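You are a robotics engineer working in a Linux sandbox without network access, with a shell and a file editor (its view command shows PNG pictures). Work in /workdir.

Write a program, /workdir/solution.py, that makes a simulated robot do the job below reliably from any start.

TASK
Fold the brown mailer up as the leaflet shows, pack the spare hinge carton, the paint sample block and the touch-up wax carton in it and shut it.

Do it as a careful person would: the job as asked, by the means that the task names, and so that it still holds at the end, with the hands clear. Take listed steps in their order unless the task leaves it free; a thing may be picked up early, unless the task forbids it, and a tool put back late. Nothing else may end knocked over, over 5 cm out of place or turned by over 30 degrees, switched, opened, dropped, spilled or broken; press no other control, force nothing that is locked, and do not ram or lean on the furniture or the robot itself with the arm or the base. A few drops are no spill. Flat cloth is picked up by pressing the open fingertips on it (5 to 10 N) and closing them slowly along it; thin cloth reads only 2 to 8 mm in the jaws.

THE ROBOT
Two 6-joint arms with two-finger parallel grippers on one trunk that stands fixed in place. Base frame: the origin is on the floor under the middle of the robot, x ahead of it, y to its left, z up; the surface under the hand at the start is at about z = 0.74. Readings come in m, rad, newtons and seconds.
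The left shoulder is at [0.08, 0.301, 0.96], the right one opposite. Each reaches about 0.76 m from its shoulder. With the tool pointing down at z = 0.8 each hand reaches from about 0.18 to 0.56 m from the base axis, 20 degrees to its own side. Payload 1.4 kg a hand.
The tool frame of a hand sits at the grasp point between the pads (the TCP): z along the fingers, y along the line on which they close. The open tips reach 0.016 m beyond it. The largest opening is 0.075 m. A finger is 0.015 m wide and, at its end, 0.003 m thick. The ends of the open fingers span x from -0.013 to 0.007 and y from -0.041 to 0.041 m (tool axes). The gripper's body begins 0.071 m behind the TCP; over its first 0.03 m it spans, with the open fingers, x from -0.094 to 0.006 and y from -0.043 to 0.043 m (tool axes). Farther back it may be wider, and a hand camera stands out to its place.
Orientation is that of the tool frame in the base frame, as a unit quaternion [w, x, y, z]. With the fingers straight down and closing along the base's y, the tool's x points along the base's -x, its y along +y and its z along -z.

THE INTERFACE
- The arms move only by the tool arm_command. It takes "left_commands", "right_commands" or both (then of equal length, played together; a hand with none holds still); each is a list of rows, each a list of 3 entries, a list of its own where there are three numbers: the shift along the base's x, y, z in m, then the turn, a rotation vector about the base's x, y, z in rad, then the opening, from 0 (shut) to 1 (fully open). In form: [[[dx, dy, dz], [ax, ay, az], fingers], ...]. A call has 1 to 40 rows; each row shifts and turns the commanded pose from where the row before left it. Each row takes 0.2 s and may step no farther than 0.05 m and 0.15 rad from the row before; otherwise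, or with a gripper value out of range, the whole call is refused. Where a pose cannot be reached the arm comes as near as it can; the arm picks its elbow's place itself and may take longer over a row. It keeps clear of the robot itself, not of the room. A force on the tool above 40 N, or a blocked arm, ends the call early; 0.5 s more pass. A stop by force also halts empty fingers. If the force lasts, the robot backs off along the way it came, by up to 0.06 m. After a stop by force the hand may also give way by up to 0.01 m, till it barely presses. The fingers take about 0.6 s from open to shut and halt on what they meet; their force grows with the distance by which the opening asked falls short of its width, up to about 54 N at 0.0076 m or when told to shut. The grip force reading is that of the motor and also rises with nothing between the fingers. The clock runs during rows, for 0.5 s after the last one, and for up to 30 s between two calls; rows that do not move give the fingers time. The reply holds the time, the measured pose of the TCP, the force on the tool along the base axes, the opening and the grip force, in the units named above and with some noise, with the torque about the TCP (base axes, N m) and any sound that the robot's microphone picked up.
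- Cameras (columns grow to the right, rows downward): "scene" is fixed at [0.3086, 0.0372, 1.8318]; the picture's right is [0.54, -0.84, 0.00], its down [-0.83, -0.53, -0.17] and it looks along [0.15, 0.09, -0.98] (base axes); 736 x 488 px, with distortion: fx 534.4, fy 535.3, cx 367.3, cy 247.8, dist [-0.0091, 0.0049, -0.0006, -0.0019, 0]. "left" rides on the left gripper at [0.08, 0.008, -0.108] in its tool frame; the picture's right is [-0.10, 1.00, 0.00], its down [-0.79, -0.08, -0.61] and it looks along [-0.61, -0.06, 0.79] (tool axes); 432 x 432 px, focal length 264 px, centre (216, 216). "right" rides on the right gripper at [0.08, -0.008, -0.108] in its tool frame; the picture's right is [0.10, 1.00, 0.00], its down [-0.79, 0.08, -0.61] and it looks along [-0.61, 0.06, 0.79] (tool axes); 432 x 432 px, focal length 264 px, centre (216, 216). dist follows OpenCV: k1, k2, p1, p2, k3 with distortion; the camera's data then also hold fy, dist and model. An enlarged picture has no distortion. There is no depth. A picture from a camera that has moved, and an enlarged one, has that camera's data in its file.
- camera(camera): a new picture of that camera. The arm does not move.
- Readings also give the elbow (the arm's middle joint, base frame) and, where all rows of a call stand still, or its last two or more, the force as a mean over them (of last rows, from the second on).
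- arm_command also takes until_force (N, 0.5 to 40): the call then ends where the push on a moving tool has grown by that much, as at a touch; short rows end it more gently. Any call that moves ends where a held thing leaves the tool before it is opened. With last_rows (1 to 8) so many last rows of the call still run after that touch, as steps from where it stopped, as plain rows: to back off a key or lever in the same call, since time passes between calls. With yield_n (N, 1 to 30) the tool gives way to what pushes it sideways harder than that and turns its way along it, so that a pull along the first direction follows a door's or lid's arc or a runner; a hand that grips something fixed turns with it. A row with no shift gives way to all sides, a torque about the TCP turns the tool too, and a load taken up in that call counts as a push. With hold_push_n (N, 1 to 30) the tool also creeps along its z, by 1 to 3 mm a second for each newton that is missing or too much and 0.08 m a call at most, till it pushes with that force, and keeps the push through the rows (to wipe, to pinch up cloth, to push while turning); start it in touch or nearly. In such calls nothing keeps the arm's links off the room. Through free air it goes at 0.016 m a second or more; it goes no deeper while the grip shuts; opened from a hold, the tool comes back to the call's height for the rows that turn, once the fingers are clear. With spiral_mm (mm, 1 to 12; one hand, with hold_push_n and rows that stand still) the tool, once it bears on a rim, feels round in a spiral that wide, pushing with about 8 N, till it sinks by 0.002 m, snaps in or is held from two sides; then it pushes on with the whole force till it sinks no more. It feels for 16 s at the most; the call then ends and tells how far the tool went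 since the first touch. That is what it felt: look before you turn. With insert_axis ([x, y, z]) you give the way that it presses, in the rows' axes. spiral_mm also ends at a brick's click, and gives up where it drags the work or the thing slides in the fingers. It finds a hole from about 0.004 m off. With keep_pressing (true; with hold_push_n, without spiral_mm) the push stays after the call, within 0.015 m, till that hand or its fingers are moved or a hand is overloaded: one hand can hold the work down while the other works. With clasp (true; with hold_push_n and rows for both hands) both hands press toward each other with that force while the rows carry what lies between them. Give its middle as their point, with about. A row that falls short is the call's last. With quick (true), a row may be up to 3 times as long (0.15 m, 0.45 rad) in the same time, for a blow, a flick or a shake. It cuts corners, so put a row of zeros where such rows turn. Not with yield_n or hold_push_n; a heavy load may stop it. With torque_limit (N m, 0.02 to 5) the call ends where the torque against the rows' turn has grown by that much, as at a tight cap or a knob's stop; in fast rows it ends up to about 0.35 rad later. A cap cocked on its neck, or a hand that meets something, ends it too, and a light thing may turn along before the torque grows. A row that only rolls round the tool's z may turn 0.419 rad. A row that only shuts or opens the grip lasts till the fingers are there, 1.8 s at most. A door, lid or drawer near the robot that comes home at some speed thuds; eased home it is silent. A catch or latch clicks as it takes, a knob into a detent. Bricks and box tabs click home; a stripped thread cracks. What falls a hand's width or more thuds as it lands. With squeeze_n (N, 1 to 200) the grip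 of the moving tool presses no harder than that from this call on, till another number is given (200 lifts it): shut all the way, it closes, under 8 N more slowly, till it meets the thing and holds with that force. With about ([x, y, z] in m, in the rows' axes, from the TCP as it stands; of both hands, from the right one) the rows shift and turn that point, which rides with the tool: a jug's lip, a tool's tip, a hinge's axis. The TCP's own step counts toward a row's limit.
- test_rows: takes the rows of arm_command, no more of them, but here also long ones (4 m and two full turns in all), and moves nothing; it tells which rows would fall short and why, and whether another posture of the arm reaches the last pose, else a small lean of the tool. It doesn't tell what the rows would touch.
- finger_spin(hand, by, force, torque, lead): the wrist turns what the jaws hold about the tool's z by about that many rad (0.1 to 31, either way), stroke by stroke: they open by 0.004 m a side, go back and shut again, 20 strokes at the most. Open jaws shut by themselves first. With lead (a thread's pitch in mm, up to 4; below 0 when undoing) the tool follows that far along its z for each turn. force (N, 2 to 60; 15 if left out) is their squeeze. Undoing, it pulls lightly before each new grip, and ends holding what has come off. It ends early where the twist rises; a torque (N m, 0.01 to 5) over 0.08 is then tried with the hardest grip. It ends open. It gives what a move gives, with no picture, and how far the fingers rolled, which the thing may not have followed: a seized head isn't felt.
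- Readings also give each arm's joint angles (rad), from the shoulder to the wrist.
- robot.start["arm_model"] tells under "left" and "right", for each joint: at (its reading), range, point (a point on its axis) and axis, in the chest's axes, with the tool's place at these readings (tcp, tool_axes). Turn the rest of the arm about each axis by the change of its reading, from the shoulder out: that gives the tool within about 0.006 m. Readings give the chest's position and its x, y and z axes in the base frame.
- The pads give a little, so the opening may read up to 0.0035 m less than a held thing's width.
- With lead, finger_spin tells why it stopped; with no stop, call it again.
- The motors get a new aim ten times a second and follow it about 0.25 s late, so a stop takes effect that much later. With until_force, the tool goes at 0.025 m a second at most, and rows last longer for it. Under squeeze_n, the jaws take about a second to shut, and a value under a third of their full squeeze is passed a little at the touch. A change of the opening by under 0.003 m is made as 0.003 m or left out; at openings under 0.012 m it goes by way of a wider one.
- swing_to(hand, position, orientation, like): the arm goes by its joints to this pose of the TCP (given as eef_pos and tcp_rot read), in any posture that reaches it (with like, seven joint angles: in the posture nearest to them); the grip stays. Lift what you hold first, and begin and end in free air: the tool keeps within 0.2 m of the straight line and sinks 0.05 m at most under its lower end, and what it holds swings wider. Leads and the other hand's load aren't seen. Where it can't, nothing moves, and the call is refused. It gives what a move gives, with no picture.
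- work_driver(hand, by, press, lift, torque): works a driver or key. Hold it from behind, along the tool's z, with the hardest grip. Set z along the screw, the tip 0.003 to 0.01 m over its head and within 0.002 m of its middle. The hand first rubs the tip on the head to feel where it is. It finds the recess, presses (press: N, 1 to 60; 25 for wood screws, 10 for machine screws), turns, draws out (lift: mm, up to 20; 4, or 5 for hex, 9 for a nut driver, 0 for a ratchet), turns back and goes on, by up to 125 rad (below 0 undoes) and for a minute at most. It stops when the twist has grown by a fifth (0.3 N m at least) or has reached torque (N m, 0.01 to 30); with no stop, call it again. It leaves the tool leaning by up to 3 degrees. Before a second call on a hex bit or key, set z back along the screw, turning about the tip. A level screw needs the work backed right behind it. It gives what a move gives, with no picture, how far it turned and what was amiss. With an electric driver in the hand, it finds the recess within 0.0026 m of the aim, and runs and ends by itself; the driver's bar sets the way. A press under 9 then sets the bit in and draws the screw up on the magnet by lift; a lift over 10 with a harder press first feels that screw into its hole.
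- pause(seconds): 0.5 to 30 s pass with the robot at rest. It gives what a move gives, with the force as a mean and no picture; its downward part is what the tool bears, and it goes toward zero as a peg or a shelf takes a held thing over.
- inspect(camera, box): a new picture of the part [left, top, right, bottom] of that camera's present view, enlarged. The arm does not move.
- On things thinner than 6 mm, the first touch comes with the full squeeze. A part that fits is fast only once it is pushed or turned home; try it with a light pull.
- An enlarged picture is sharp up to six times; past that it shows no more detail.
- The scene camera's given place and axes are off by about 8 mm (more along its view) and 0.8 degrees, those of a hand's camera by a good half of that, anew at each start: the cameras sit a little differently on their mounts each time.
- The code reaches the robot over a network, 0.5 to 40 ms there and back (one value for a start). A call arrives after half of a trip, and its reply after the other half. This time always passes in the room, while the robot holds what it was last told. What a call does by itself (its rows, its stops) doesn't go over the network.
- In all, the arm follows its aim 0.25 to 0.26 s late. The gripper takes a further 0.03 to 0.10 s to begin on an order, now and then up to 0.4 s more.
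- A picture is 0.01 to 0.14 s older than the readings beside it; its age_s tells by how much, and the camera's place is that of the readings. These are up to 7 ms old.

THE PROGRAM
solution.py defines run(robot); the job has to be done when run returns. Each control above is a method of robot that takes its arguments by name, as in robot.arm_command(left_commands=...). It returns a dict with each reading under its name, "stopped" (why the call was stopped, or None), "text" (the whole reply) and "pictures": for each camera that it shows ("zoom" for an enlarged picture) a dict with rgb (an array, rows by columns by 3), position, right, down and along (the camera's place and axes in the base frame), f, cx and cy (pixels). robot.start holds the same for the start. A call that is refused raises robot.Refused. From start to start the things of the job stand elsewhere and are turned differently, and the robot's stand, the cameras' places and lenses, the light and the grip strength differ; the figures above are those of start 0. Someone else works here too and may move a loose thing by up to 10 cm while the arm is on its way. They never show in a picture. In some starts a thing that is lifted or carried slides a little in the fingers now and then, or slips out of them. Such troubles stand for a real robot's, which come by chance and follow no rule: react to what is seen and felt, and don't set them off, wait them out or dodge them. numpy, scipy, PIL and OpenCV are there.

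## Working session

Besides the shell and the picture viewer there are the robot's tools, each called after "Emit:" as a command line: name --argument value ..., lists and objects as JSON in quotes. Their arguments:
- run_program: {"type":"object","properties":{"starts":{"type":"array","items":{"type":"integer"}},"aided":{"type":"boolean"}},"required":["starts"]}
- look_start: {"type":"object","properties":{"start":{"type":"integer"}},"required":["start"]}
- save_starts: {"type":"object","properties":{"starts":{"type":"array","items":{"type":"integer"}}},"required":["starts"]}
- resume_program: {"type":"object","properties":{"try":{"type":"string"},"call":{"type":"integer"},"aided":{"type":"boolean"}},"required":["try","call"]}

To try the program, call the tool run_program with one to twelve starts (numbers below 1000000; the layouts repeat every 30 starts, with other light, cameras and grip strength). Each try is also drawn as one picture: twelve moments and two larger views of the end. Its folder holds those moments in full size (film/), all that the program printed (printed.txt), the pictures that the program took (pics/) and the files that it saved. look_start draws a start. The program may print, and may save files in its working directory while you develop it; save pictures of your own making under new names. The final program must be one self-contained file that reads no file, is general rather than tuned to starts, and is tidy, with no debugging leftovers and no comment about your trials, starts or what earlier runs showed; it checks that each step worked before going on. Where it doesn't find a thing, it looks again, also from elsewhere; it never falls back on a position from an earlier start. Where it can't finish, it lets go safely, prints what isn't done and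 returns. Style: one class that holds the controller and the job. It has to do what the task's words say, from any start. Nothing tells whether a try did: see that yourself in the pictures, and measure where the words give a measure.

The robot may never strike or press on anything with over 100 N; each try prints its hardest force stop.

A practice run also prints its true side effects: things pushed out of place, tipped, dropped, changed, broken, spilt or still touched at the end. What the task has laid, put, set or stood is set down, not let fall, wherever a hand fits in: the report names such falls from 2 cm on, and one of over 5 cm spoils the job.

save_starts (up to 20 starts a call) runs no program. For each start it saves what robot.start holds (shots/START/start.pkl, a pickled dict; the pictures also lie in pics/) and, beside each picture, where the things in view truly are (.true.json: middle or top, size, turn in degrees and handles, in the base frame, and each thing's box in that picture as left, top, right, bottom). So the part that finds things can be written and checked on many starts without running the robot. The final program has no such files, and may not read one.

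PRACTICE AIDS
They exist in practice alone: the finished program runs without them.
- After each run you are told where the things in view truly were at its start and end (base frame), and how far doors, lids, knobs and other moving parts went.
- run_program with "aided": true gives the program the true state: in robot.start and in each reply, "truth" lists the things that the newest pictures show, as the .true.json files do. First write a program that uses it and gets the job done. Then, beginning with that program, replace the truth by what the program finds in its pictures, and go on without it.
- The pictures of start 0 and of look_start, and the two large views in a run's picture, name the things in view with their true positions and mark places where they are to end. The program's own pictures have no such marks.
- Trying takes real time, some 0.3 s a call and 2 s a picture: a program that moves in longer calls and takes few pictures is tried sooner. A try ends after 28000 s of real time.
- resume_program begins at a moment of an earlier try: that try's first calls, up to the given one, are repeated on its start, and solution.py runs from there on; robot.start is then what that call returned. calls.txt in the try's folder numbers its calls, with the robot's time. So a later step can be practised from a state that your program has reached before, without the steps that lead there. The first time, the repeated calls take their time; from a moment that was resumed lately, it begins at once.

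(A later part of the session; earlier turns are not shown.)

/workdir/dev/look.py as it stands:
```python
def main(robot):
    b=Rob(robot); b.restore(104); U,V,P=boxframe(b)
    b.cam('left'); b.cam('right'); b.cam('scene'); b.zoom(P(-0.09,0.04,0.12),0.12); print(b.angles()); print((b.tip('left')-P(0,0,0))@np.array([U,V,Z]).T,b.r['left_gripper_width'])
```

```bash
cd /workdir; ls; ls src dev; wc -l src/* dev/*.py; cat src/head.py src/init.py src/motion.py
```

```text
dev
pics
runs
shots
solution.py
src
start0
dev:
build.py
cal1.py
cal2.py
cal3.py
dev.py
dry.py
dry2.py
e1.py
e2.py
e3.py
e4.py
e5.py
e6.py
e7.py
e8.py
e9.py
ed.py
f1.py
f2.py
g1.py
g2.py
g3.py
g4.py
g5.py
g6.py
g7.py
g8.py
geo.py
h1.py
h10.py
h11.py
h12.py
h13.py
h14.py
h15.py
h2.py
h3.py
h4.py
h5.py
h6.py
h7.py
h8.py
h9.py
i1.py
i2.py
j1.py
j2.py
j3.py
j4.py
j5.py
k1.py
k2.py
k3.py
k4.py
k5.py
k6.py
k7.py
k8.py
k9.py
l1.py
l2.py
lg.py
lib.py
look.py
m1.py
m2.py
mk.sh
mont.py
n1.py
n2.py
n3.py
opt.py
plot.py
prims.py
show.py
t0.py
t1.py
t2.py
t3.py
t4.py
t5.py
util.py
vis.py

src:
calib.py
find.py
goods.py
head.py
init.py
job.py
look.py
motion.py
sides.py
sight.py
walls.py
   119 src/calib.py
   105 src/find.py
   117 src/goods.py
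   158 src/head.py
    13 src/init.py
     1 src/job.py
    19 src/look.py
   216 src/motion.py
   113 src/sides.py
   190 src/sight.py
   134 src/walls.py
     8 dev/build.py
    21 dev/cal1.py
    57 dev/cal2.py
    17 dev/cal3.py
    89 dev/dev.py
    53 dev/dry.py
    46 dev/dry2.py
    13 dev/e1.py
    18 dev/e2.py
    12 dev/e3.py
    12 dev/e4.py
    11 dev/e5.py
    23 dev/e6.py
    17 dev/e7.py
    21 dev/e8.py
    16 dev/e9.py
    23 dev/ed.py
    25 dev/f1.py
    20 dev/f2.py
    13 dev/g1.py
    27 dev/g2.py
    23 dev/g3.py
    28 dev/g4.py
    12 dev/g5.py
    16 dev/g6.py
    20 dev/g7.py
     8 dev/g8.py
    55 dev/geo.py
     6 dev/h1.py
    14 dev/h10.py
    12 dev/h11.py
    10 dev/h12.py
    12 dev/h13.py
    13 dev/h14.py
    13 dev/h15.py
     5 dev/h2.py
     9 dev/h3.py
    10 dev/h4.py
     7 dev/h5.py
    17 dev/h6.py
     7 dev/h7.py
     9 dev/h8.py
     7 dev/h9.py
    10 dev/i1.py
     7 dev/i2.py
    11 dev/j1.py
    16 dev/j2.py
     9 dev/j3.py
     8 dev/j4.py
    19 dev/j5.py
    11 dev/k1.py
    12 dev/k2.py
     8 dev/k3.py
    12 dev/k4.py
     4 dev/k5.py
     8 dev/k6.py
     5 dev/k7.py
     4 dev/k8.py
     7 dev/k9.py
     5 dev/l1.py
     5 dev/l2.py
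    19 dev/lg.py
   183 dev/lib.py
     3 dev/look.py
    23 dev/m1.py
    14 dev/m2.py
    18 dev/mont.py
    17 dev/n1.py
     6 dev/n2.py
     6 dev/n3.py
    29 dev/opt.py
    14 dev/plot.py
   854 dev/prims.py
     6 dev/show.py
    20 dev/t0.py
    24 dev/t1.py
    20 dev/t2.py
     9 dev/t3.py
    19 dev/t4.py
    46 dev/t5.py
    14 dev/util.py
    22 dev/vis.py
  3567 total
"""Folds a roll-end mailer from its flat blank, packs three things into it and shuts it.

Mailer frame: u runs along the long walls, v from the front wall toward the lid, z up from the table.
Lengths are in metres and angles in degrees, unless a name says otherwise.
"""
import itertools
import math
import re
from types import SimpleNamespace

import cv2
import numpy as np
from scipy.ndimage import gaussian_filter1d
from scipy.optimize import least_squares, minimize
from scipy.spatial.transform import Rotation

X, Y, Z = np.eye(3)
HANDS = ('left', 'right')
SIDE = {'left': '-', 'right': '+'}
CAMERAS = (*HANDS, 'scene')
TABLE = 0.74
TIP = 0.016
CARD = 0.003
OPEN = 0.075

# Per moving joint: its motor's stiffness in N m / rad and lag in rad; then what its reading misses: the play in rad,
# the droop in rad for each metre that the hand hangs out, and the share of the motor's lag that the link yields too.
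JOINTS = [0, 1, 3, 4, 5, 6]
STIFFNESS = np.array([80, 80, 80, 10, 10, 10.0])
FRICTION = np.array([0.005, 0.021, 0.017, 0.015, 0.013, 0.011])
SAG = np.array([0, 0.001, -0.005, 0, 0, 0])
PLAY = np.array([0.0023, 0.0009, 0.0003, 0.0006, 0.0012, 0.0014])
DROOP = np.array([0, 0.022, 0.014, 0.095, 0.135, 0])
YIELD = 0.1

# Outer points of a hand, from its fingertips: the tips, its body, its camera and the wrist.
HAND = np.array([[0, 0, 0], [-0.094, 0.05, -0.09], [-0.094, -0.05, -0.09], [0.006, 0.05, -0.09], [0.006, -0.05, -0.09],
                 [0.1, 0, -0.135], [-0.07, 0, -0.22], [-0.02, 0, -0.22]])

# Length, width and height of the things to pack.
HINGE, PAINT, WAX = 'spare hinge carton', 'paint sample block', 'touch-up wax carton'
GOODS = {HINGE: (0.085, 0.048, 0.020), PAINT: (0.080, 0.050, 0.016), WAX: (0.080, 0.030, 0.018)}
LABEL = (0.048, 0.014)

# The blank, in mm: parent, a point on the crease, the way the panel runs from it, and its outline.
EAR = [(100, 64.5), (154, 64.8), (157, 68), (157, 109), (132, 122.5), (100, 124.5)]
WING = [(92, 128), (107, 131), (122, 142), (136, 158), (147, 178), (147, 219), (92, 238)]
PANELS = {
    'base': (None, (0, 0), (0, 1), [(-103.2, -61.5), (103.2, -61.5), (103.2, 61.5), (-103.2, 61.5)]),
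    'front': ('base', (0, -61.5), (0, -1), [(-100, -61.5), (100, -61.5), (100, -126), (-100, -126)]),
    'back': ('base', (0, 61.5), (0, 1), [(-100, 61.5), (100, 61.5), (100, 126.3), (-100, 126.3)]),
    'lid': ('back', (0, 126.3), (0, 1), [(-92, 126.3), (92, 126.3), (92, 246.1), (-92, 246.1)]),
    'flap': ('lid', (0, 246.1), (0, 1), [(-87, 246.1), (87, 246.1), (87, 285), (82, 298), (69, 303),
                                         (-69, 303), (-82, 298), (-87, 285)]),
    **{name + side: (parent if parent in ('base', 'front', 'back', 'lid') else parent + side,
                     (s * crease, 0), (s, 0), [(s * u, v) for u, v in outline])
       for side, s in (('-', -1), ('+', 1))
       for name, parent, crease, outline in (
           ('front ear', 'front', 100, [(u, -v) for u, v in EAR]),
           ('back ear', 'back', 100, EAR),
           ('wing', 'lid', 92, WING),
           ('outer', 'base', 103.2, [(103.2, -62.8), (168.2, -62.8), (168.2, 62.8), (103.2, 62.8)]),
           ('top', 'outer', 168.2, [(168.2, -59.5), (175.2, -59.5), (175.2, 59.5), (168.2, 59.5)]),
           ('inner', 'top', 175.2, [(175.2, -59.5), (237.7, -56.5), (237.7, 56.5), (175.2, 59.5)]))}}
NAMES = list(PANELS)
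CUT, CREASE, SLOT = range(3)

# Points (u, v) near the rim of the flat blank, where fingertips can slide and turn it.
HOLDS = [(s * u, v) for s in (-1, 1) for u, v in (
    (0.2, 0), (0.135, 0), (0.128, 0.092), (0.128, -0.092), (0.118, 0.19), (0.06, 0.27), (0.07, -0.095))]


def sin(a):
    return np.sin(np.radians(a))


def cos(a):
    return np.cos(np.radians(a))


def unit(v):
    return np.asarray(v, float) / np.linalg.norm(v, axis=-1, keepdims=True)


def spin(vector):
    """The rotation matrix of a rotation vector in rad."""
    return cv2.Rodrigues(np.asarray(vector, float))[0]


def turn(axis, angle):
    return spin(unit(axis) * math.radians(angle))


def rotvec(R):
    return Rotation.from_matrix(R).as_rotvec()


def dots(a, b):
    return (a * b).sum(-1)


def wrap(a, period=360):
    return (a + period / 2) % period - period / 2


def heading(a):
    return np.array([cos(a), sin(a), 0])


def outward(h):
    """The level direction from the robot's middle to the side of hand h."""
    return Y if h == 'left' else -Y


def other(h):
    return 'right' if h == 'left' else 'left'


def polar(d, angle):
    """The radial and tangential directions of a panel that lay along d and is raised by angle."""
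    return cos(angle) * d + sin(angle) * Z, cos(angle) * Z - sin(angle) * d


def lean(d, angle, x):
    """The axes of a hand that points down, with its wrist leaning toward d and its camera on the side x."""
    z = -cos(angle) * Z - sin(angle) * unit(d)
    x = unit(x - z * (z @ x))
    return np.stack([x, np.cross(z, x), z], 1)


def near_side(d):
    """The level direction square to d on the robot's side."""
    x = np.cross(Z, d)
    return x if x[0] < 0 else -x


def stance(d, angle, back=0, twist=0):
    """A hand that closes along d, leans toward d, is then tipped back toward the robot and rolled about its fingers."""
    x = near_side(d)
    return turn(np.cross(Z, x), back) @ lean(d, angle, x) @ turn(Z, twist)


def slant(d, angle):
    """A hand that leans toward d; when low, it is rolled to keep its body off the table."""
    x = near_side(d)
    return turn(np.cross(d, x), np.clip(angle - 55, 0, 20)) @ lean(d, angle, x)


def corner(R, d):
    """The point of the shut fingertips that leads along d, from their middle."""
    points = np.array([R @ [x, y, 0] for x in (-0.007, 0.006) for y in (-0.003, 0.003)])
    weights = np.exp(points @ d / 0.001)
    return weights @ points / weights.sum()


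def to(p=None, R=None, width=None, force=(0, 0, 0), rows=None):
    """A waypoint of the fingertips: place, axes, opening (None keeps each), the push in N and the rows to take."""
    return SimpleNamespace(p=p, R=R, width=width, force=np.array(force, float), rows=rows)
    """The controller and the job."""

    def __init__(self, robot):
        self.robot, self.reading, self.clicks = robot, robot.start, 0
        self.arms = {h: self.build_arm(h) for h in HANDS}
        self.errors = np.zeros(12 * len(CAMERAS) + 6)
        self.stand = np.zeros(3)
        self.box = self.table = None
        self.doubt, self.goods = np.zeros(len(NAMES) + 5), {}
        self.cut_pieces()
        self.scene = self.prepare(robot.start['pictures']['scene'])
        for h in HANDS:
            self.take_pose(h)
    # ---- Moving the arms ----

    def build_arm(self, h):
        """The model of one arm; calibrate finds the offsets of its joints."""
        model, chest = self.reading['arm_model'][h], np.array(self.reading['chest position'])
        arm = SimpleNamespace(
            at=np.array(model['at'])[JOINTS], limits=np.array(model['range'])[JOINTS].T, offset=np.zeros(6),
            points=np.array(model['point'])[JOINTS] + chest, axes=unit(np.array(model['axis'])[JOINTS]),
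            R=Rotation.from_matrix(np.array(model['tool_axes']).T).as_matrix(), slip=np.zeros(6))
        arm.tip = np.array(model['tcp']) + chest + TIP * arm.R[:, 2]
        return arm

    def joints(self, h):
        """The true joint angles."""
        arm, q = self.arms[h], self.joint_readings(h)
        return q + arm.offset + self.bend(h, q) - YIELD * (arm.pull - q)

    def width(self, h):
        return self.reading[h + '_gripper_width']

    def forward(self, h, q, stand=None):
        """Fingertips, tool axes, and a point on each joint's axis with that axis. stand: the trunk's tilts and rise."""
        arm, stand = self.arms[h], self.stand if stand is None else stand
        R, points, axes = spin([stand[0], stand[1], 0]), [], []
        t = (0.92 + stand[2]) * Z - 0.92 * R[:, 2]
        for point, axis, angle in zip(arm.points, arm.axes, q - arm.at):
            points.append(R @ point + t)
            axes.append(R @ axis)
            Q = spin(axes[-1] * angle)
            R, t = Q @ R, Q @ (t - points[-1]) + points[-1]
        return R @ arm.tip + t, R @ arm.R, np.array(points), np.array(axes)

    def inverse(self, h, p, R, q):
        """The joint angles nearest to q that give this pose, and by how much they miss it."""
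        for _ in range(60):
            tip, Q, points, axes = self.forward(h, q)
            error = np.r_[p - tip, 0.2 * cv2.Rodrigues(R @ Q.T)[0].ravel()]
            if np.linalg.norm(error) < 1e-4:
                break
            J = np.r_[np.cross(axes, tip - points).T, 0.2 * axes.T]
            step = np.linalg.solve(J.T @ J + 1e-4 * np.eye(6), J.T @ error)
            q = np.clip(q + step * min(1, 0.4 / np.abs(step).max()), *(self.arms[h].limits + self.arms[h].offset))
        return q, np.linalg.norm(error)

    def posture(self, h, p, R, margin=0.0):
        """Joint angles that give this pose with that much room to their limits, or None."""
        arm = self.arms[h]
        low, high = arm.limits + arm.offset
        for roll in (arm.q[5], 1.5, -1.5):
            q, miss = self.inverse(h, p, R, np.r_[arm.q[:5], roll])
            if miss < 0.002 and min(*(q - low), *(high - q)) >= margin:
                return q
        return None

    def tip(self, h):
        return self.forward(h, self.joints(h))[0]

    def take_pose(self, h):
        """Goes on from where the arm is."""
        arm = self.arms[h]
        arm.pull = self.joint_readings(h)
        arm.q = self.joints(h)
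        arm.goal = to(*self.forward(h, arm.q)[:2], self.width(h))
        arm.sent = (np.array(self.reading[h + '_eef_pos']),
                    Rotation.from_quat(np.roll(self.reading[h + '_tcp_rot'], -1)).as_matrix())

    def aim(self, h, p, R, force, behind):
        """The TCP pose to command so that the soft joints bring the fingertips to this pose and push with force."""
        arm = self.arms[h]
        q, miss = self.inverse(h, p, R, arm.q)
        if miss > 0.004:
            raise RuntimeError(f'the {h} hand cannot reach {np.round(p, 2)}')
        arm.slip, arm.q = np.clip(arm.slip + (q - arm.q) / 0.002, -1, 1), q
        _, _, points, axes = self.forward(h, q)
        torque = np.cross(axes, p - behind * R[:, 2] - points) @ force
        arm.pull = q - arm.offset - self.bend(h, q) + (1 + YIELD) * torque / STIFFNESS
        q = np.clip(arm.pull + FRICTION * arm.slip + SAG, arm.limits[0] + 0.003, arm.limits[1] - 0.003)
        p, R = self.forward(h, q, np.zeros(3))[:2]
        return p - TIP * R[:, 2], R

    def move(self, paths, speed=0.025, rate=0.1, wait=0, behind=0, **options):
        """Moves the hands together through their waypoints, at speed m and rate rad a row, then waits so many rows.

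        The push acts at the fingertips, or that far behind them."""
        paths = {h: path if isinstance(path, list) else [path] for h, path in paths.items()}
        goals, steps = {h: self.arms[h].goal for h in paths}, []
        for i in range(max(map(len, paths.values()))):
            legs, count = {}, 1
            for h, path in paths.items():
                a, b = goals[h], path[i] if i < len(path) else to(force=goals[h].force)
                goals[h] = to(a.p if b.p is None else np.array(b.p), a.R if b.R is None else b.R,
                              a.width if b.width is None else b.width, b.force)
                legs[h] = a, goals[h], rotvec(goals[h].R @ a.R.T)
                count = max(count, b.rows or math.ceil(max(np.linalg.norm(goals[h].p - a.p) / speed,
                                                           np.linalg.norm(legs[h][2]) / rate) - 1e-6))
            steps += [{h: to(a.p + k * (b.p - a.p), spin(k * r) @ a.R, b.width, a.force + k * (b.force - a.force))
                       for h, (a, b, r) in legs.items()} for k in np.arange(1, count + 1) / count]
        before = {h: dict(vars(self.arms[h])) for h in paths}
        try:
            steps = [{h: (*self.aim(h, w.p, w.R, w.force, behind), w.width) for h, w in step.items()} for step in steps]
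        except RuntimeError:
            for h in paths:
                vars(self.arms[h]).update(before[h])
            raise
        for h in paths:
            self.arms[h].goal = goals[h]
        self.send(steps + steps[-1:] * wait, options)

    def send(self, steps, options):
        """Plays a list of commanded poses. Raises if the robot stops short of them."""
        while steps:
            rows, reached = {h: [] for h in steps[0]}, []
            for i, step in enumerate(steps):
                legs = {h: (p - self.arms[h].sent[0], rotvec(R @ self.arms[h].sent[1].T)) for h, (p, R, _) in step.items()}
                count = math.ceil(max(max(np.linalg.norm(d) / 0.049, np.linalg.norm(r) / 0.149, 0.5) for d, r in legs.values()))
                if len(reached) + count > 40:
                    break
                reached += [i] * count
                for h, leg in legs.items():
                    shift, roll = np.round(np.array(leg) / count, 4)
                    rows[h] += [[shift.tolist(), roll.tolist(), float(np.clip(step[h][2] / OPEN, 0, 1))]] * count
                    p, R = self.arms[h].sent
                    self.arms[h].sent = p + count * shift, spin(count * roll) @ R
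            self.reading = self.robot.arm_command(**{h + '_commands': r for h, r in rows.items()}, **options)
            self.clicks += self.reading.get('heard', '').count('click')
            stop = self.reading['stopped'] or next((v for k, v in self.reading.items() if 'out of reach' in k), None)
            if not stop:
                steps = steps[reached[-1] + 1:]
                continue
            plans = {h: dict(vars(self.arms[h])) for h in rows}
            for h in rows:
                self.take_pose(h)
            if 'held thing' not in stop:
                raise RuntimeError(stop)
            for h in rows:
                vars(self.arms[h]).update(plans[h], sent=self.arms[h].sent)
            steps = steps[reached[min(int(re.search(r'row (\d+)', stop)[1]), len(reached)) - 1]:]

    def track(self, h, path, load=None, limit=6, gain=0.6, level=False, speed=0.01, **options):
        """Follows a path one waypoint at a time and adds the load, up to limit N, that makes up for the lag."""
        load, count = np.zeros(3) if load is None else load, 2 if level else 3
        for w in path:
            force = w.force + load
            force[:2] *= min(1, limit / max(np.linalg.norm(force[:2]), 1e-6))
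            force[2] = w.force[2] + np.clip(load[2], -4, 5)
            self.move({h: to(w.p, w.R, w.width, force, w.rows)}, speed, **options)
            tip, _, points, axes = self.forward(h, self.joints(h))
            lag, J = (self.arms[h].goal.p - tip)[:count], np.cross(axes, tip - points).T[:count]
            if np.linalg.norm(lag) > 0.02:
                raise RuntimeError(f'the {h} hand is blocked')
            load = force - w.force + gain * np.pad(np.linalg.solve(J * (1 + YIELD) / STIFFNESS @ J.T, lag), (0, 3 - count))
        return load

    def joint_path(self, h, q, width=None):
        start = self.arms[h].q
        count = int(np.abs(q - start).max() / 0.3) + 1
        return [to(*self.forward(h, start + k * (q - start))[:2], width) for k in np.arange(1, count + 1) / count]

    def swing(self, h, p, R, width=None):
        """Goes to a pose through free air, turning each joint steadily."""
        q = self.posture(h, p, R)
        if q is None:
            raise RuntimeError(f'the {h} hand cannot reach {np.round(p, 2)}')
        self.move({h: self.joint_path(h, q, width)}, 0.04, 0.14)

    def shift(self, h, *steps, speed=0.025):
        """Takes the push off a hand and moves it by these steps."""
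        self.move({h: [to(rows=2)] + [to(p) for p in self.arms[h].goal.p + np.cumsum(steps, 0)]}, speed)

    def pause(self, seconds):
        self.reading = self.robot.pause(seconds=seconds)

    def anchor(self, h):
        """Makes the commanded pose known again, by naming it outright."""
        self.take_pose(h)
        p, R = self.arms[h].sent
        self.reading = self.robot.swing_to(hand=h, position=p.tolist(), like=self.reading[h + '_joint angles'],
                                           orientation=np.roll(Rotation.from_matrix(R).as_quat(), 1).tolist())

    def rest(self, *hands):
        """Lifts the hands and takes them to the sides, out of the scene camera's way."""
        paths = {}
        for h in hands:
            goal = self.arms[h].goal
            self.move({h: to(np.maximum(goal.p, [-1, -1, TABLE + 0.11]))}, 0.04)
            q = self.posture(h, 0.17 * X + 0.55 * outward(h) + (TABLE + 0.2) * Z, lean(X, 0, -0.5 * X - outward(h)))
            paths[h] = self.joint_path(h, q)
        self.move(paths, 0.04, 0.14)

    def joint_readings(self, h):
        return np.array(self.reading[h + '_joint angles'])[JOINTS]

    def bend(self, h, q):
        """How far each link stands beyond its motor when the hand touches nothing."""
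        tip, R, points, axes = self.forward(h, q)
        return DROOP * np.cross(tip + R @ [-0.04, 0, -0.1] - points, axes)[:, 2] - PLAY * self.arms[h].slip

    def free_air(self, p, R, height):
        """Whether the hand is that high over the table, and clear of the trunk and of what stands behind the work."""
        body = p + HAND @ R.T
        trunk = (body[:, 0] < 0.21) & (np.abs(body[:, 1]) < 0.47) & (body[:, 2] < 0.94)
        return body[:, 2].min() > TABLE + height and body[:, 0].max() < self.table.far - 0.03 and not trunk.any()

    def reachable(self, h, path):
        """Whether the arm can follow these poses from where it is, clear of the trunk."""
        q = self.arms[h].q
        for w in path:
            q, miss = self.inverse(h, w.p, w.R, q)
            if miss > 0.002 or not self.free_air(w.p, w.R, 0):
                return False
        return True

    def press(self, h, p, R, force, height=0.03):
        """Sets the shut fingertips on p from above and pushes with force."""
        self.move({h: to(p + height * Z, R, 0)}, 0.04, 0.14)
        self.move({h: [to(p), to(force=force, rows=3)]}, 0.015)
```

```bash
cd /workdir; cat src/sight.py src/find.py src/look.py
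```

```text
    # ---- Seeing the mailer ----

    def cut_pieces(self):
        """Cuts the blank's edges, creases and slots into short pieces that can be sought in a picture."""
        rows, self.sides = [], []
        for k, (parent, hinge, out, outline) in enumerate(PANELS.values()):
            corners = np.array(outline, float)
            children = [c for c in PANELS.values() if c[0] == NAMES[k]]
            sides = []
            for a, b in zip(corners, np.roll(corners, -1, 0)):
                normal = unit([b[1] - a[1], a[0] - b[0]])
                normal *= np.sign(normal @ (a - corners.mean(0)))
                sides.append([*normal, -normal @ a / 1000])
                own = parent and normal @ out < -0.999
                if not own and any(normal @ c[2] > 0.999 for c in children):
                    continue
                count = round(np.linalg.norm(b - a) / 20)
                for i in range(count):
                    p, q = (a + (b - a) * (i + f) / count for f in (0.06, 0.94))
                    notch = NAMES[k] == 'front' and not own and min(abs(p[0]), abs(q[0])) < 10
                    if not notch:
                        rows.append([k, CREASE if own else CUT, *p, *q, *normal])
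            self.sides.append(sides + sides[:1] * (8 - len(sides)))
        rows += [[0, SLOT, u, v - 12, u, v + 12, 1, 0] for u in (-96.8, 96.8) for v in (-32.4, 32.4)]
        rows = np.array(rows)
        self.sides = np.array(self.sides)
        self.owner, self.kind = rows[:, :2].T.astype(int)
        self.ends = np.pad(rows[:, 2:6].reshape(-1, 2, 2) / 1000, ((0, 0), (0, 0), (0, 1)))
        self.outward = np.pad(rows[:, 6:], ((0, 0), (0, 1)))
        self.parent = np.array([NAMES.index(p[0] or 'base') for p in PANELS.values()])
        self.hinge = np.array([[*p[1], 0] for p in PANELS.values()]) / 1000
        self.axis = np.cross([[*p[2], 0] for p in PANELS.values()], Z)
        self.carries = np.eye(len(NAMES))
        for k in range(1, len(NAMES)):
            self.carries[k] += self.carries[self.parent[k]]

    def panel_frames(self, box):
        """The place of every panel for the state box: u, v, z of the base, its yaw and two tilts, then the folds."""
        R = [turn(Z, box[3]) @ spin(np.radians([box[4], box[5], 0]))]
        t = [box[:3] + (TABLE + CARD / 2) * Z]
        for k in range(1, len(NAMES)):
            Q, up = turn(self.axis[k], box[5 + k]), self.parent[k]
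            R.append(R[up] @ Q)
            t.append(t[up] + R[up] @ (self.hinge[k] - Q @ self.hinge[k]))
        return np.array(R), np.array(t)

    def hidden(self, points, eye, R, t):
        """Which points a panel hides from the eye."""
        p = np.einsum('pkj,kji->pki', points[:, None] - t, R)
        e = np.einsum('kj,kji->ki', eye - t, R)
        share = p[..., 2] / (p[..., 2] - e[:, 2] + 1e-12)
        hit = p + share[..., None] * (e - p)
        hit[..., 2] = 1
        inside = np.einsum('pki,ksi->pks', hit, self.sides).max(2) < 0.0003
        return (inside & (share < 1) & (share * np.linalg.norm(e - p, axis=2) > 0.0045)).any(1)

    def lines(self, view, box):
        """The pieces that the camera should see: where they lie in the picture and how they should look."""
        R, t = self.panel_frames(box)
        own, kind, crease = self.owner, self.kind, self.kind == CREASE
        ends = np.einsum('nij,nej->nei', R[own], self.ends) + t[own, None]
        middle, along = ends.mean(1), unit(ends[:, 1] - ends[:, 0])
        ray = unit(view.eye - middle)
        face, other = R[own, :, 2], R[self.parent[own], :, 2]
        outward = np.einsum('nij,nj->ni', R[own], self.outward)
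        across = unit(np.cross(along, ray))
        fold = box[5 + own]
        front, behind = dots(face, ray) > 0, dots(other, ray) > 0
        band = (kind == SLOT) | ((kind == CUT) & (dots(outward, ray) > 0.1))
        flat = crease & (np.abs(fold) < 25)
        shift = face * np.where(front, CARD / 2, -CARD / 2)[:, None] * (~band | (kind == SLOT))[:, None]
        inner = unit(face + other + 1e-9) * np.sign(fold + 1e-9)[:, None]
        hollow = (front == (fold > 0)) & (behind == (fold > 0))
        reach = CARD / 2 * np.where(hollow, 1 / np.maximum(cos(fold / 2), 0.4), -1)
        shift[crease & ~flat] = (inner * reach[:, None])[crease & ~flat]
        width = np.where(kind == SLOT, 0.004 * dots(outward, across), CARD * dots(face, across))
        width = np.abs(np.where(flat, 0.008 * dots(outward, across), width))
        ends, middle = ends + shift[:, None], middle + shift
        local = (ends - view.eye) @ view.axes
        depth = np.maximum(local[..., 2], 0.01)
        pixels = view.f * local[..., :2] / depth[..., None] + view.centre
        size = np.array(view.shade.shape[::-1])
        keep = (depth.min(1) > 0.03) & ((pixels > 2) & (pixels < size - 3)).all((1, 2))
        keep &= (np.linalg.norm(pixels[:, 1] - pixels[:, 0], axis=1) > 6) & (front | ~(flat | (kind == SLOT)))
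        keep[keep] = ~self.hidden(middle[keep], view.eye, R, t)
        pixels, middle, depth = pixels[keep], middle[keep], depth[keep].mean(1)
        normal = unit(pixels[:, 1] - pixels[:, 0])[:, ::-1] * [1, -1]
        slope = np.c_[normal, -dots(normal, pixels.mean(1) - view.centre) / view.f]
        slope = (slope * view.f / depth[:, None]) @ view.axes.T
        pivots, axes = np.einsum('kij,kj->ki', R, self.hinge) + t, np.einsum('kij,kj->ki', R, self.axis)
        folds = dots(np.cross(middle[:, None] - pivots, slope[:, None]), axes) * self.carries[own[keep]]
        turns = np.cross(middle - t[0], slope) @ np.stack([Z, R[0, :, 0], R[0, :, 1]], 1)
        return SimpleNamespace(
            piece=np.flatnonzero(keep), pixels=pixels, normal=normal, band=band[keep], flat=flat[keep],
            width=width[keep] * view.f / depth, by_box=np.c_[slope, np.radians(np.c_[turns, folds[:, 1:]])],
            by_eye=-np.c_[slope, np.cross(middle - view.eye, slope)], blur=np.where(crease[keep], 0.0005, 0.0003) * view.f / depth)

    @staticmethod
    def evidence(view, lines, reach):
        """For each line and each sideways offset up to reach pixels: how much likelier than chance it lies there."""
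        pad = 12
        offsets = np.arange(-reach - pad, reach + pad + 1)
        a, b = lines.pixels[:, :1], lines.pixels[:, 1:]
        grid = (a + np.linspace(0, 1, 14)[:, None] * (b - a))[:, :, None] + offsets[:, None] * lines.normal[:, None, None]
        grid = (grid - 0.5).astype(np.float32).reshape(-1, len(offsets), 2)
        shade, blind = (cv2.remap(im, grid, None, cv2.INTER_LINEAR, borderValue=1).reshape(len(a), 14, -1)
                        for im in (view.shade, view.blind))
        slope = np.gradient(shade, axis=2)
        trimmed = np.sort(slope, axis=1)[:, 2:-2].mean(1)
        step = np.abs(trimmed - gaussian_filter1d(trimmed, 4, axis=1))
        busy = np.abs(slope).mean(1)
        busy = np.maximum(busy - np.median(busy, axis=1, keepdims=True), 0)
        rows, at = np.arange(len(a))[:, None], np.arange(pad, len(offsets) - pad)

        def aside(table, by):
            x = at + by[:, None]
            i = np.floor(x).astype(int)
            return table[rows, i] * (i + 1 - x) + table[rows, i + 1] * (x - i)

        half = np.clip(lines.width / 2, 1, pad - 2)
        band = np.sqrt(aside(busy, half) * aside(busy, -half))
        level = gaussian_filter1d(shade.mean(1), 0.8, axis=1)
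        valley = np.maximum(np.minimum(aside(level, half + 1), aside(level, -half - 1)) - level[:, at], 0)
        strength = np.where(lines.flat[:, None], np.minimum(valley / 0.015, 2.2),
                            np.where(lines.band[:, None], np.maximum(band / 0.012, np.minimum(valley / 0.03, 3)), step[:, at] / 0.004))
        score = np.log1p(strength ** 2) ** 2
        seen = blind.max(1)[:, at] < 0.5
        usual = ((score * seen).sum(1, keepdims=True) + 10) / (seen.sum(1, keepdims=True) + 10)
        return np.where(seen, 0.25 + 0.75 * score / usual, 1)

    @staticmethod
    def best_match(odds, slopes, blur, start, tries, scatter):
        """The unknowns, in units of their spread, that put most lines on edges; the lines were drawn for start."""
        reach, count = odds.shape[1] // 2, len(start)
        offsets, rows = np.arange(-reach, reach + 1.0), np.arange(len(odds))
        x = start + scatter * np.random.default_rng(0).normal(size=(tries, count)) * (np.arange(tries) > 0)[:, None]
        for width in [w for w in (6, 4, 2.5, 1.5) if w < reach / 4] + [0.9]:
            mass = gaussian_filter1d(odds, width, axis=1, mode='nearest')
            edge = gaussian_filter1d(odds - 0.24, width, axis=1, mode='nearest')
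            pull = gaussian_filter1d((odds - 0.24) * offsets, width, axis=1, mode='nearest') / edge
            for _ in range(5):
                at = (x - start) @ slopes.T
                i = np.clip(np.round(at).astype(int) + reach, 0, 2 * reach)
                weight = (edge / (mass + 1))[rows, i] * (np.abs(at) < reach) / (0.6 * width ** 2 + blur ** 2)
                weighted = slopes.T * weight[:, None]
                stiffness = weighted @ slopes + np.eye(count)
                x = np.linalg.solve(stiffness, weighted @ (pull[rows, i] + slopes @ start)[..., None])[..., 0]
        gain = np.log(mass[rows, i]) * (np.abs(at) < reach)
        best = np.argmax(gain.sum(1) - dots(x, x) / 2)
        return x[best], stiffness[best], gain[best]

    def prepare(self, picture):
        """A picture as log brightness and as blueness against the wood, with masks of wood or card and of the robot."""
        rgb = np.asarray(picture['rgb'], np.float32)
        view = SimpleNamespace(
            shade=cv2.GaussianBlur(np.log(rgb.mean(2) + 12), (0, 0), 0.6), f=picture['f'],
            centre=np.array([picture['cx'], picture['cy']]), eye=np.array(picture['position'], float),
            axes=Rotation.from_matrix(np.array([picture[k] for k in ('right', 'down', 'along')]).T).as_matrix())
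        soft = np.log(cv2.GaussianBlur(rgb, (0, 0), 0.8) + 4)
        tint, light = soft[..., 2] - soft[..., 0], soft.mean(2)
        cells = self.plan(view, np.dstack([tint, light, np.ones_like(tint)]), np.array([0.5, 0, TABLE]), 80, 0.01)
        cells = cells[cells[..., 2] > 0.999]
        cells = cells if len(cells) > 100 else np.dstack([tint, light]).reshape(-1, 2)
        wood = np.median(cells[np.abs(cells[:, 0] - np.percentile(cells[:, 0], 25) - 0.02) < 0.08], axis=0)
        view.tint = tint - wood[0]
        view.wood = np.abs(view.tint) < 0.2
        grey = ((view.tint > 0.2) & (view.tint - 0.3 * (light - wood[1]) > 0.4)).astype(np.uint8)
        view.blind = cv2.dilate(cv2.morphologyEx(grey, cv2.MORPH_OPEN, np.ones((5, 5))), np.ones((9, 9))).astype(np.float32)
        return view

    def fit(self, views, box, box_spread, eye_spreads):
        """Moves the cameras and the mailer's state till the model lies on the pictures' edges.

        The columns of all spreads are the same independent unknowns, each of unit variance."""
        x = np.zeros(box_spread.shape[1])
        for stage, (tries, scatter) in enumerate(((128, 1), (16, 0.3), (1, 0), (1, 0))):
            moved = [self.nudged(view, spread @ x) for view, spread in zip(views, eye_spreads)]
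            lines = [self.lines(view, box + box_spread @ x) for view in moved]
            slopes = np.concatenate([l.by_box @ box_spread + l.by_eye @ e for l, e in zip(lines, eye_spreads)])
            if len(slopes) < 4:
                return SimpleNamespace(box=box, score=0)
            reach = 16 - 2 * stage if stage else int(np.clip(3 * np.percentile(np.linalg.norm(slopes, axis=1), 80), 10, 45))
            odds = np.concatenate([self.evidence(view, l, reach) for view, l in zip(moved, lines) if len(l.piece)])
            x, stiffness, gain = self.best_match(odds, slopes, np.concatenate([l.blur for l in lines]), x, tries, scatter)
        return SimpleNamespace(box=box + box_spread @ x, score=gain.sum() - x @ x / 2, x=x, stiffness=stiffness, gain=gain,
                               lines=lines, views=[self.nudged(view, spread @ x) for view, spread in zip(views, eye_spreads)])

    @staticmethod
    def nudged(view, move):
        return SimpleNamespace(**{**vars(view), 'eye': view.eye + move[:3], 'axes': spin(move[3:]) @ view.axes})
    # ---- Finding things ----

    def view(self, camera, target=None, radius=None):
        """A new picture, the scene camera's enlarged round target, with the camera's place corrected."""
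        if target is None:
            picture = self.robot.camera(camera=camera)['pictures'][camera]
        else:
            whole = self.scene
            eye, axes = self.true_eye(camera, None, None, whole.eye, whole.axes, self.errors)[:2]
            local, size = (target - eye) @ axes, whole.shade.shape[::-1]
            half = np.minimum(whole.f * radius / local[2], np.array(size) / 2)
            middle = np.clip(whole.f * local[:2] / local[2] + whole.centre, half, size - half)
            box = [int(x) for x in (*(middle - half), *(middle + half))]
            picture = self.robot.inspect(camera=camera, box=box)['pictures']['zoom']
        view = self.prepare(picture)
        read = (self.joint_readings(camera), self.joints(camera) - self.arms[camera].offset) if camera in HANDS else (0, 0)
        view.given = camera, *read, view.eye, view.axes
        view.eye, view.axes = self.true_eye(*view.given, self.errors)[:2]
        return view

    @staticmethod
    def plan(view, image, centre, size, step, yaw=0):
        """The image on the level plane through centre, size cells wide: columns run along yaw, rows square to it."""
        a, b = step * heading(yaw), step * heading(yaw + 90)
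        lens = np.array([[view.f, 0, view.centre[0] - 0.5], [0, view.f, view.centre[1] - 0.5], [0, 0, 1]])
        H = lens @ view.axes.T @ np.stack([a, b, centre - size // 2 * (a + b) - view.eye], 1)
        ahead = H[2, 0] * np.arange(size) + H[2, 1] * np.arange(size)[:, None] + H[2, 2] > 0
        flat = cv2.warpPerspective(image.astype(np.float32), H, (size, size), flags=cv2.INTER_LINEAR | cv2.WARP_INVERSE_MAP)
        flat[~ahead] = 0
        return flat

    def survey(self):
        """Maps the bare table top, and finds its near edge and the foot of what stands behind the work."""
        view, step, size = self.view('scene'), 0.005, 320
        bare = self.plan(view, view.wood, np.array([0.5, 0, TABLE]), size, step) > 0.5
        labels = cv2.connectedComponents(cv2.morphologyEx(bare.astype(np.uint8), cv2.MORPH_OPEN, np.ones((5, 5))))[1]
        bare = (labels == np.argmax(np.bincount(labels[labels > 0]))).astype(np.uint8)
        taken = cv2.morphologyEx(1 - bare, cv2.MORPH_OPEN, np.ones((25, 25))) > 0
        bare = cv2.morphologyEx(bare, cv2.MORPH_CLOSE, np.ones((7, 7)))
        along, x = (np.arange(size) - size // 2) * step, (np.arange(size) - size // 2) * step + 0.5
        near = np.median(x[np.argmax(~taken[np.abs(along) < 0.45], axis=1)])
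        behind = taken[np.abs(along) < 0.3] & (x > near + 0.35) | (x > 1)
        self.table = SimpleNamespace(near=near, far=x[np.argmax(behind, axis=1)].min(), x=x, y=along,
                                     room=cv2.distanceTransform(bare, cv2.DIST_L2, 3) * step)

    def blank_candidates(self, view, centre, span, yaws):
        """The likeliest places (x, y, yaw) of the flat blank within span of centre, by its dark lines."""
        step, half = 0.002, 156
        stencils = np.zeros((2, 2 * half + 1, 2 * half + 1), np.float32)
        for (a, b), kind in zip(np.round(self.ends[..., :2] / step).astype(int) + half, self.kind):
            run = np.abs(b - a)
            if run.min() <= 1:
                cv2.line(stencils[int(run[1] > run[0])], a.tolist(), b.tolist(), 4 if kind == SLOT else 1)
        reach, found = round(span / step), []
        wood = cv2.erode(cv2.morphologyEx(view.wood.astype(np.uint8), cv2.MORPH_CLOSE, np.ones((7, 7))), np.ones((5, 5)))
        for yaw in yaws:
            shade, mask = (self.plan(view, im, centre, 2 * (half + reach) + 1, step, yaw) for im in (view.shade, wood))
            score = 0
            for across, stencil in enumerate(stencils):
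                level = gaussian_filter1d(shade, 4, axis=1 - across)
                valley = np.clip((gaussian_filter1d(level, 2.5, axis=across) - level) / 0.01, 0, 2.5)
                valley = gaussian_filter1d(valley, 1.2, axis=across)
                valley = (valley - gaussian_filter1d(valley, 6, axis=across)) * mask
                score = score + cv2.matchTemplate(valley.astype(np.float32), stencil, cv2.TM_CCORR)
            _, best, _, (i, j) = cv2.minMaxLoc(score)
            found.append((best, *(centre + step * ((i - reach) * heading(yaw) + (j - reach) * heading(yaw + 90)))[:2], yaw))
        return [f[1:] for f in sorted(found, reverse=True)[:4]]

    def seek_blank(self, view, centre, span, yaws, eye_spread):
        """The best fit among the candidates."""
        fits = [self.fit([view], np.r_[x, y, 0, yaw, np.zeros(len(NAMES) + 1)], np.zeros((len(NAMES) + 5, 6)), [eye_spread])
                for x, y, yaw in self.blank_candidates(view, centre, span, yaws)]
        return max(fits, key=lambda f: f.score)

    def spot_goods(self, view, name, around, span, floor=0.0):
        """The middle of the underside and the yaw of a thing that shows whole within span of around, or None."""
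        length, width, height = GOODS[name]
        step, size = 0.001, 2 * round(span / 0.001) + 121
        bottom, top = (np.array([*around[:2], TABLE + floor + z]) for z in (0, height))
        if name == PAINT:
            shade = self.plan(view, view.shade, top, size, step)
            ground = cv2.morphologyEx(shade, cv2.MORPH_OPEN, np.ones((23, 23)))
            mask = (shade - ground > 0.55) & (ground > 1) & (self.plan(view, view.tint, top, size, step) > 0.15)
            length, width = LABEL
        else:
            colour = (view.tint > 0.52 if name == HINGE else view.tint < -0.27).astype(np.uint8)
            colour = cv2.morphologyEx(colour, cv2.MORPH_OPEN, np.ones((2, 2)), anchor=(0, 0))
            upper, lower = (cv2.morphologyEx(self.plan(view, colour, p, size, step), cv2.MORPH_CLOSE, np.ones((17, 17)))
                            for p in (top, bottom))
            mask = np.minimum(upper, lower) > 0.5
        found = []
        for blob in cv2.findContours(cv2.morphologyEx(mask.astype(np.uint8), cv2.MORPH_CLOSE, np.ones((5, 5))),
                                     cv2.RETR_EXTERNAL, cv2.CHAIN_APPROX_SIMPLE)[0]:
            middle, (a, b), yaw = cv2.minAreaRect(blob)
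            a, b, yaw = (a, b, yaw) if a > b else (b, a, yaw + 90)
            misfit = max(abs((a + 1) * step - length), abs((b + 1) * step - width))
            place = bottom + step * np.r_[np.array(middle) - size // 2, 0]
            if misfit > 0.008 or cv2.contourArea(cv2.convexHull(blob)) < 0.78 * a * b:
                continue
            if name == PAINT:
                around_label = self.plan(view, view.tint, place + height * Z, 141, step, yaw)
                if (around_label[50:91, 35:106] < 0.1).mean() > 0.35 or (around_label < 0.15).mean() < 0.35:
                    continue
            found.append((misfit, place, yaw))
        return min(found, key=lambda f: f[0])[1:] if found else None
    # ---- Keeping track of the mailer ----

    def place(self, u, v, z):
        """A point of the mailer frame in the base frame."""
        return np.r_[self.box[:2], TABLE + z] + u * heading(self.box[3]) + v * heading(self.box[3] + 90)

    def frame(self, h):
        """The mailer's u and v, the sign of u on the side of hand h when the lid is farthest away, and place."""
        return heading(self.box[3]), heading(self.box[3] + 90), -1 if h == 'left' else 1, self.place

    def fold(self, name):
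        return self.box[5 + NAMES.index(name)]

    def expect(self, name, angle, doubt):
        """Notes where a panel should now stand, for the next look to begin from."""
        self.box[5 + NAMES.index(name)], self.doubt[5 + NAMES.index(name)] = angle, doubt

    def look(self):
        pass
```

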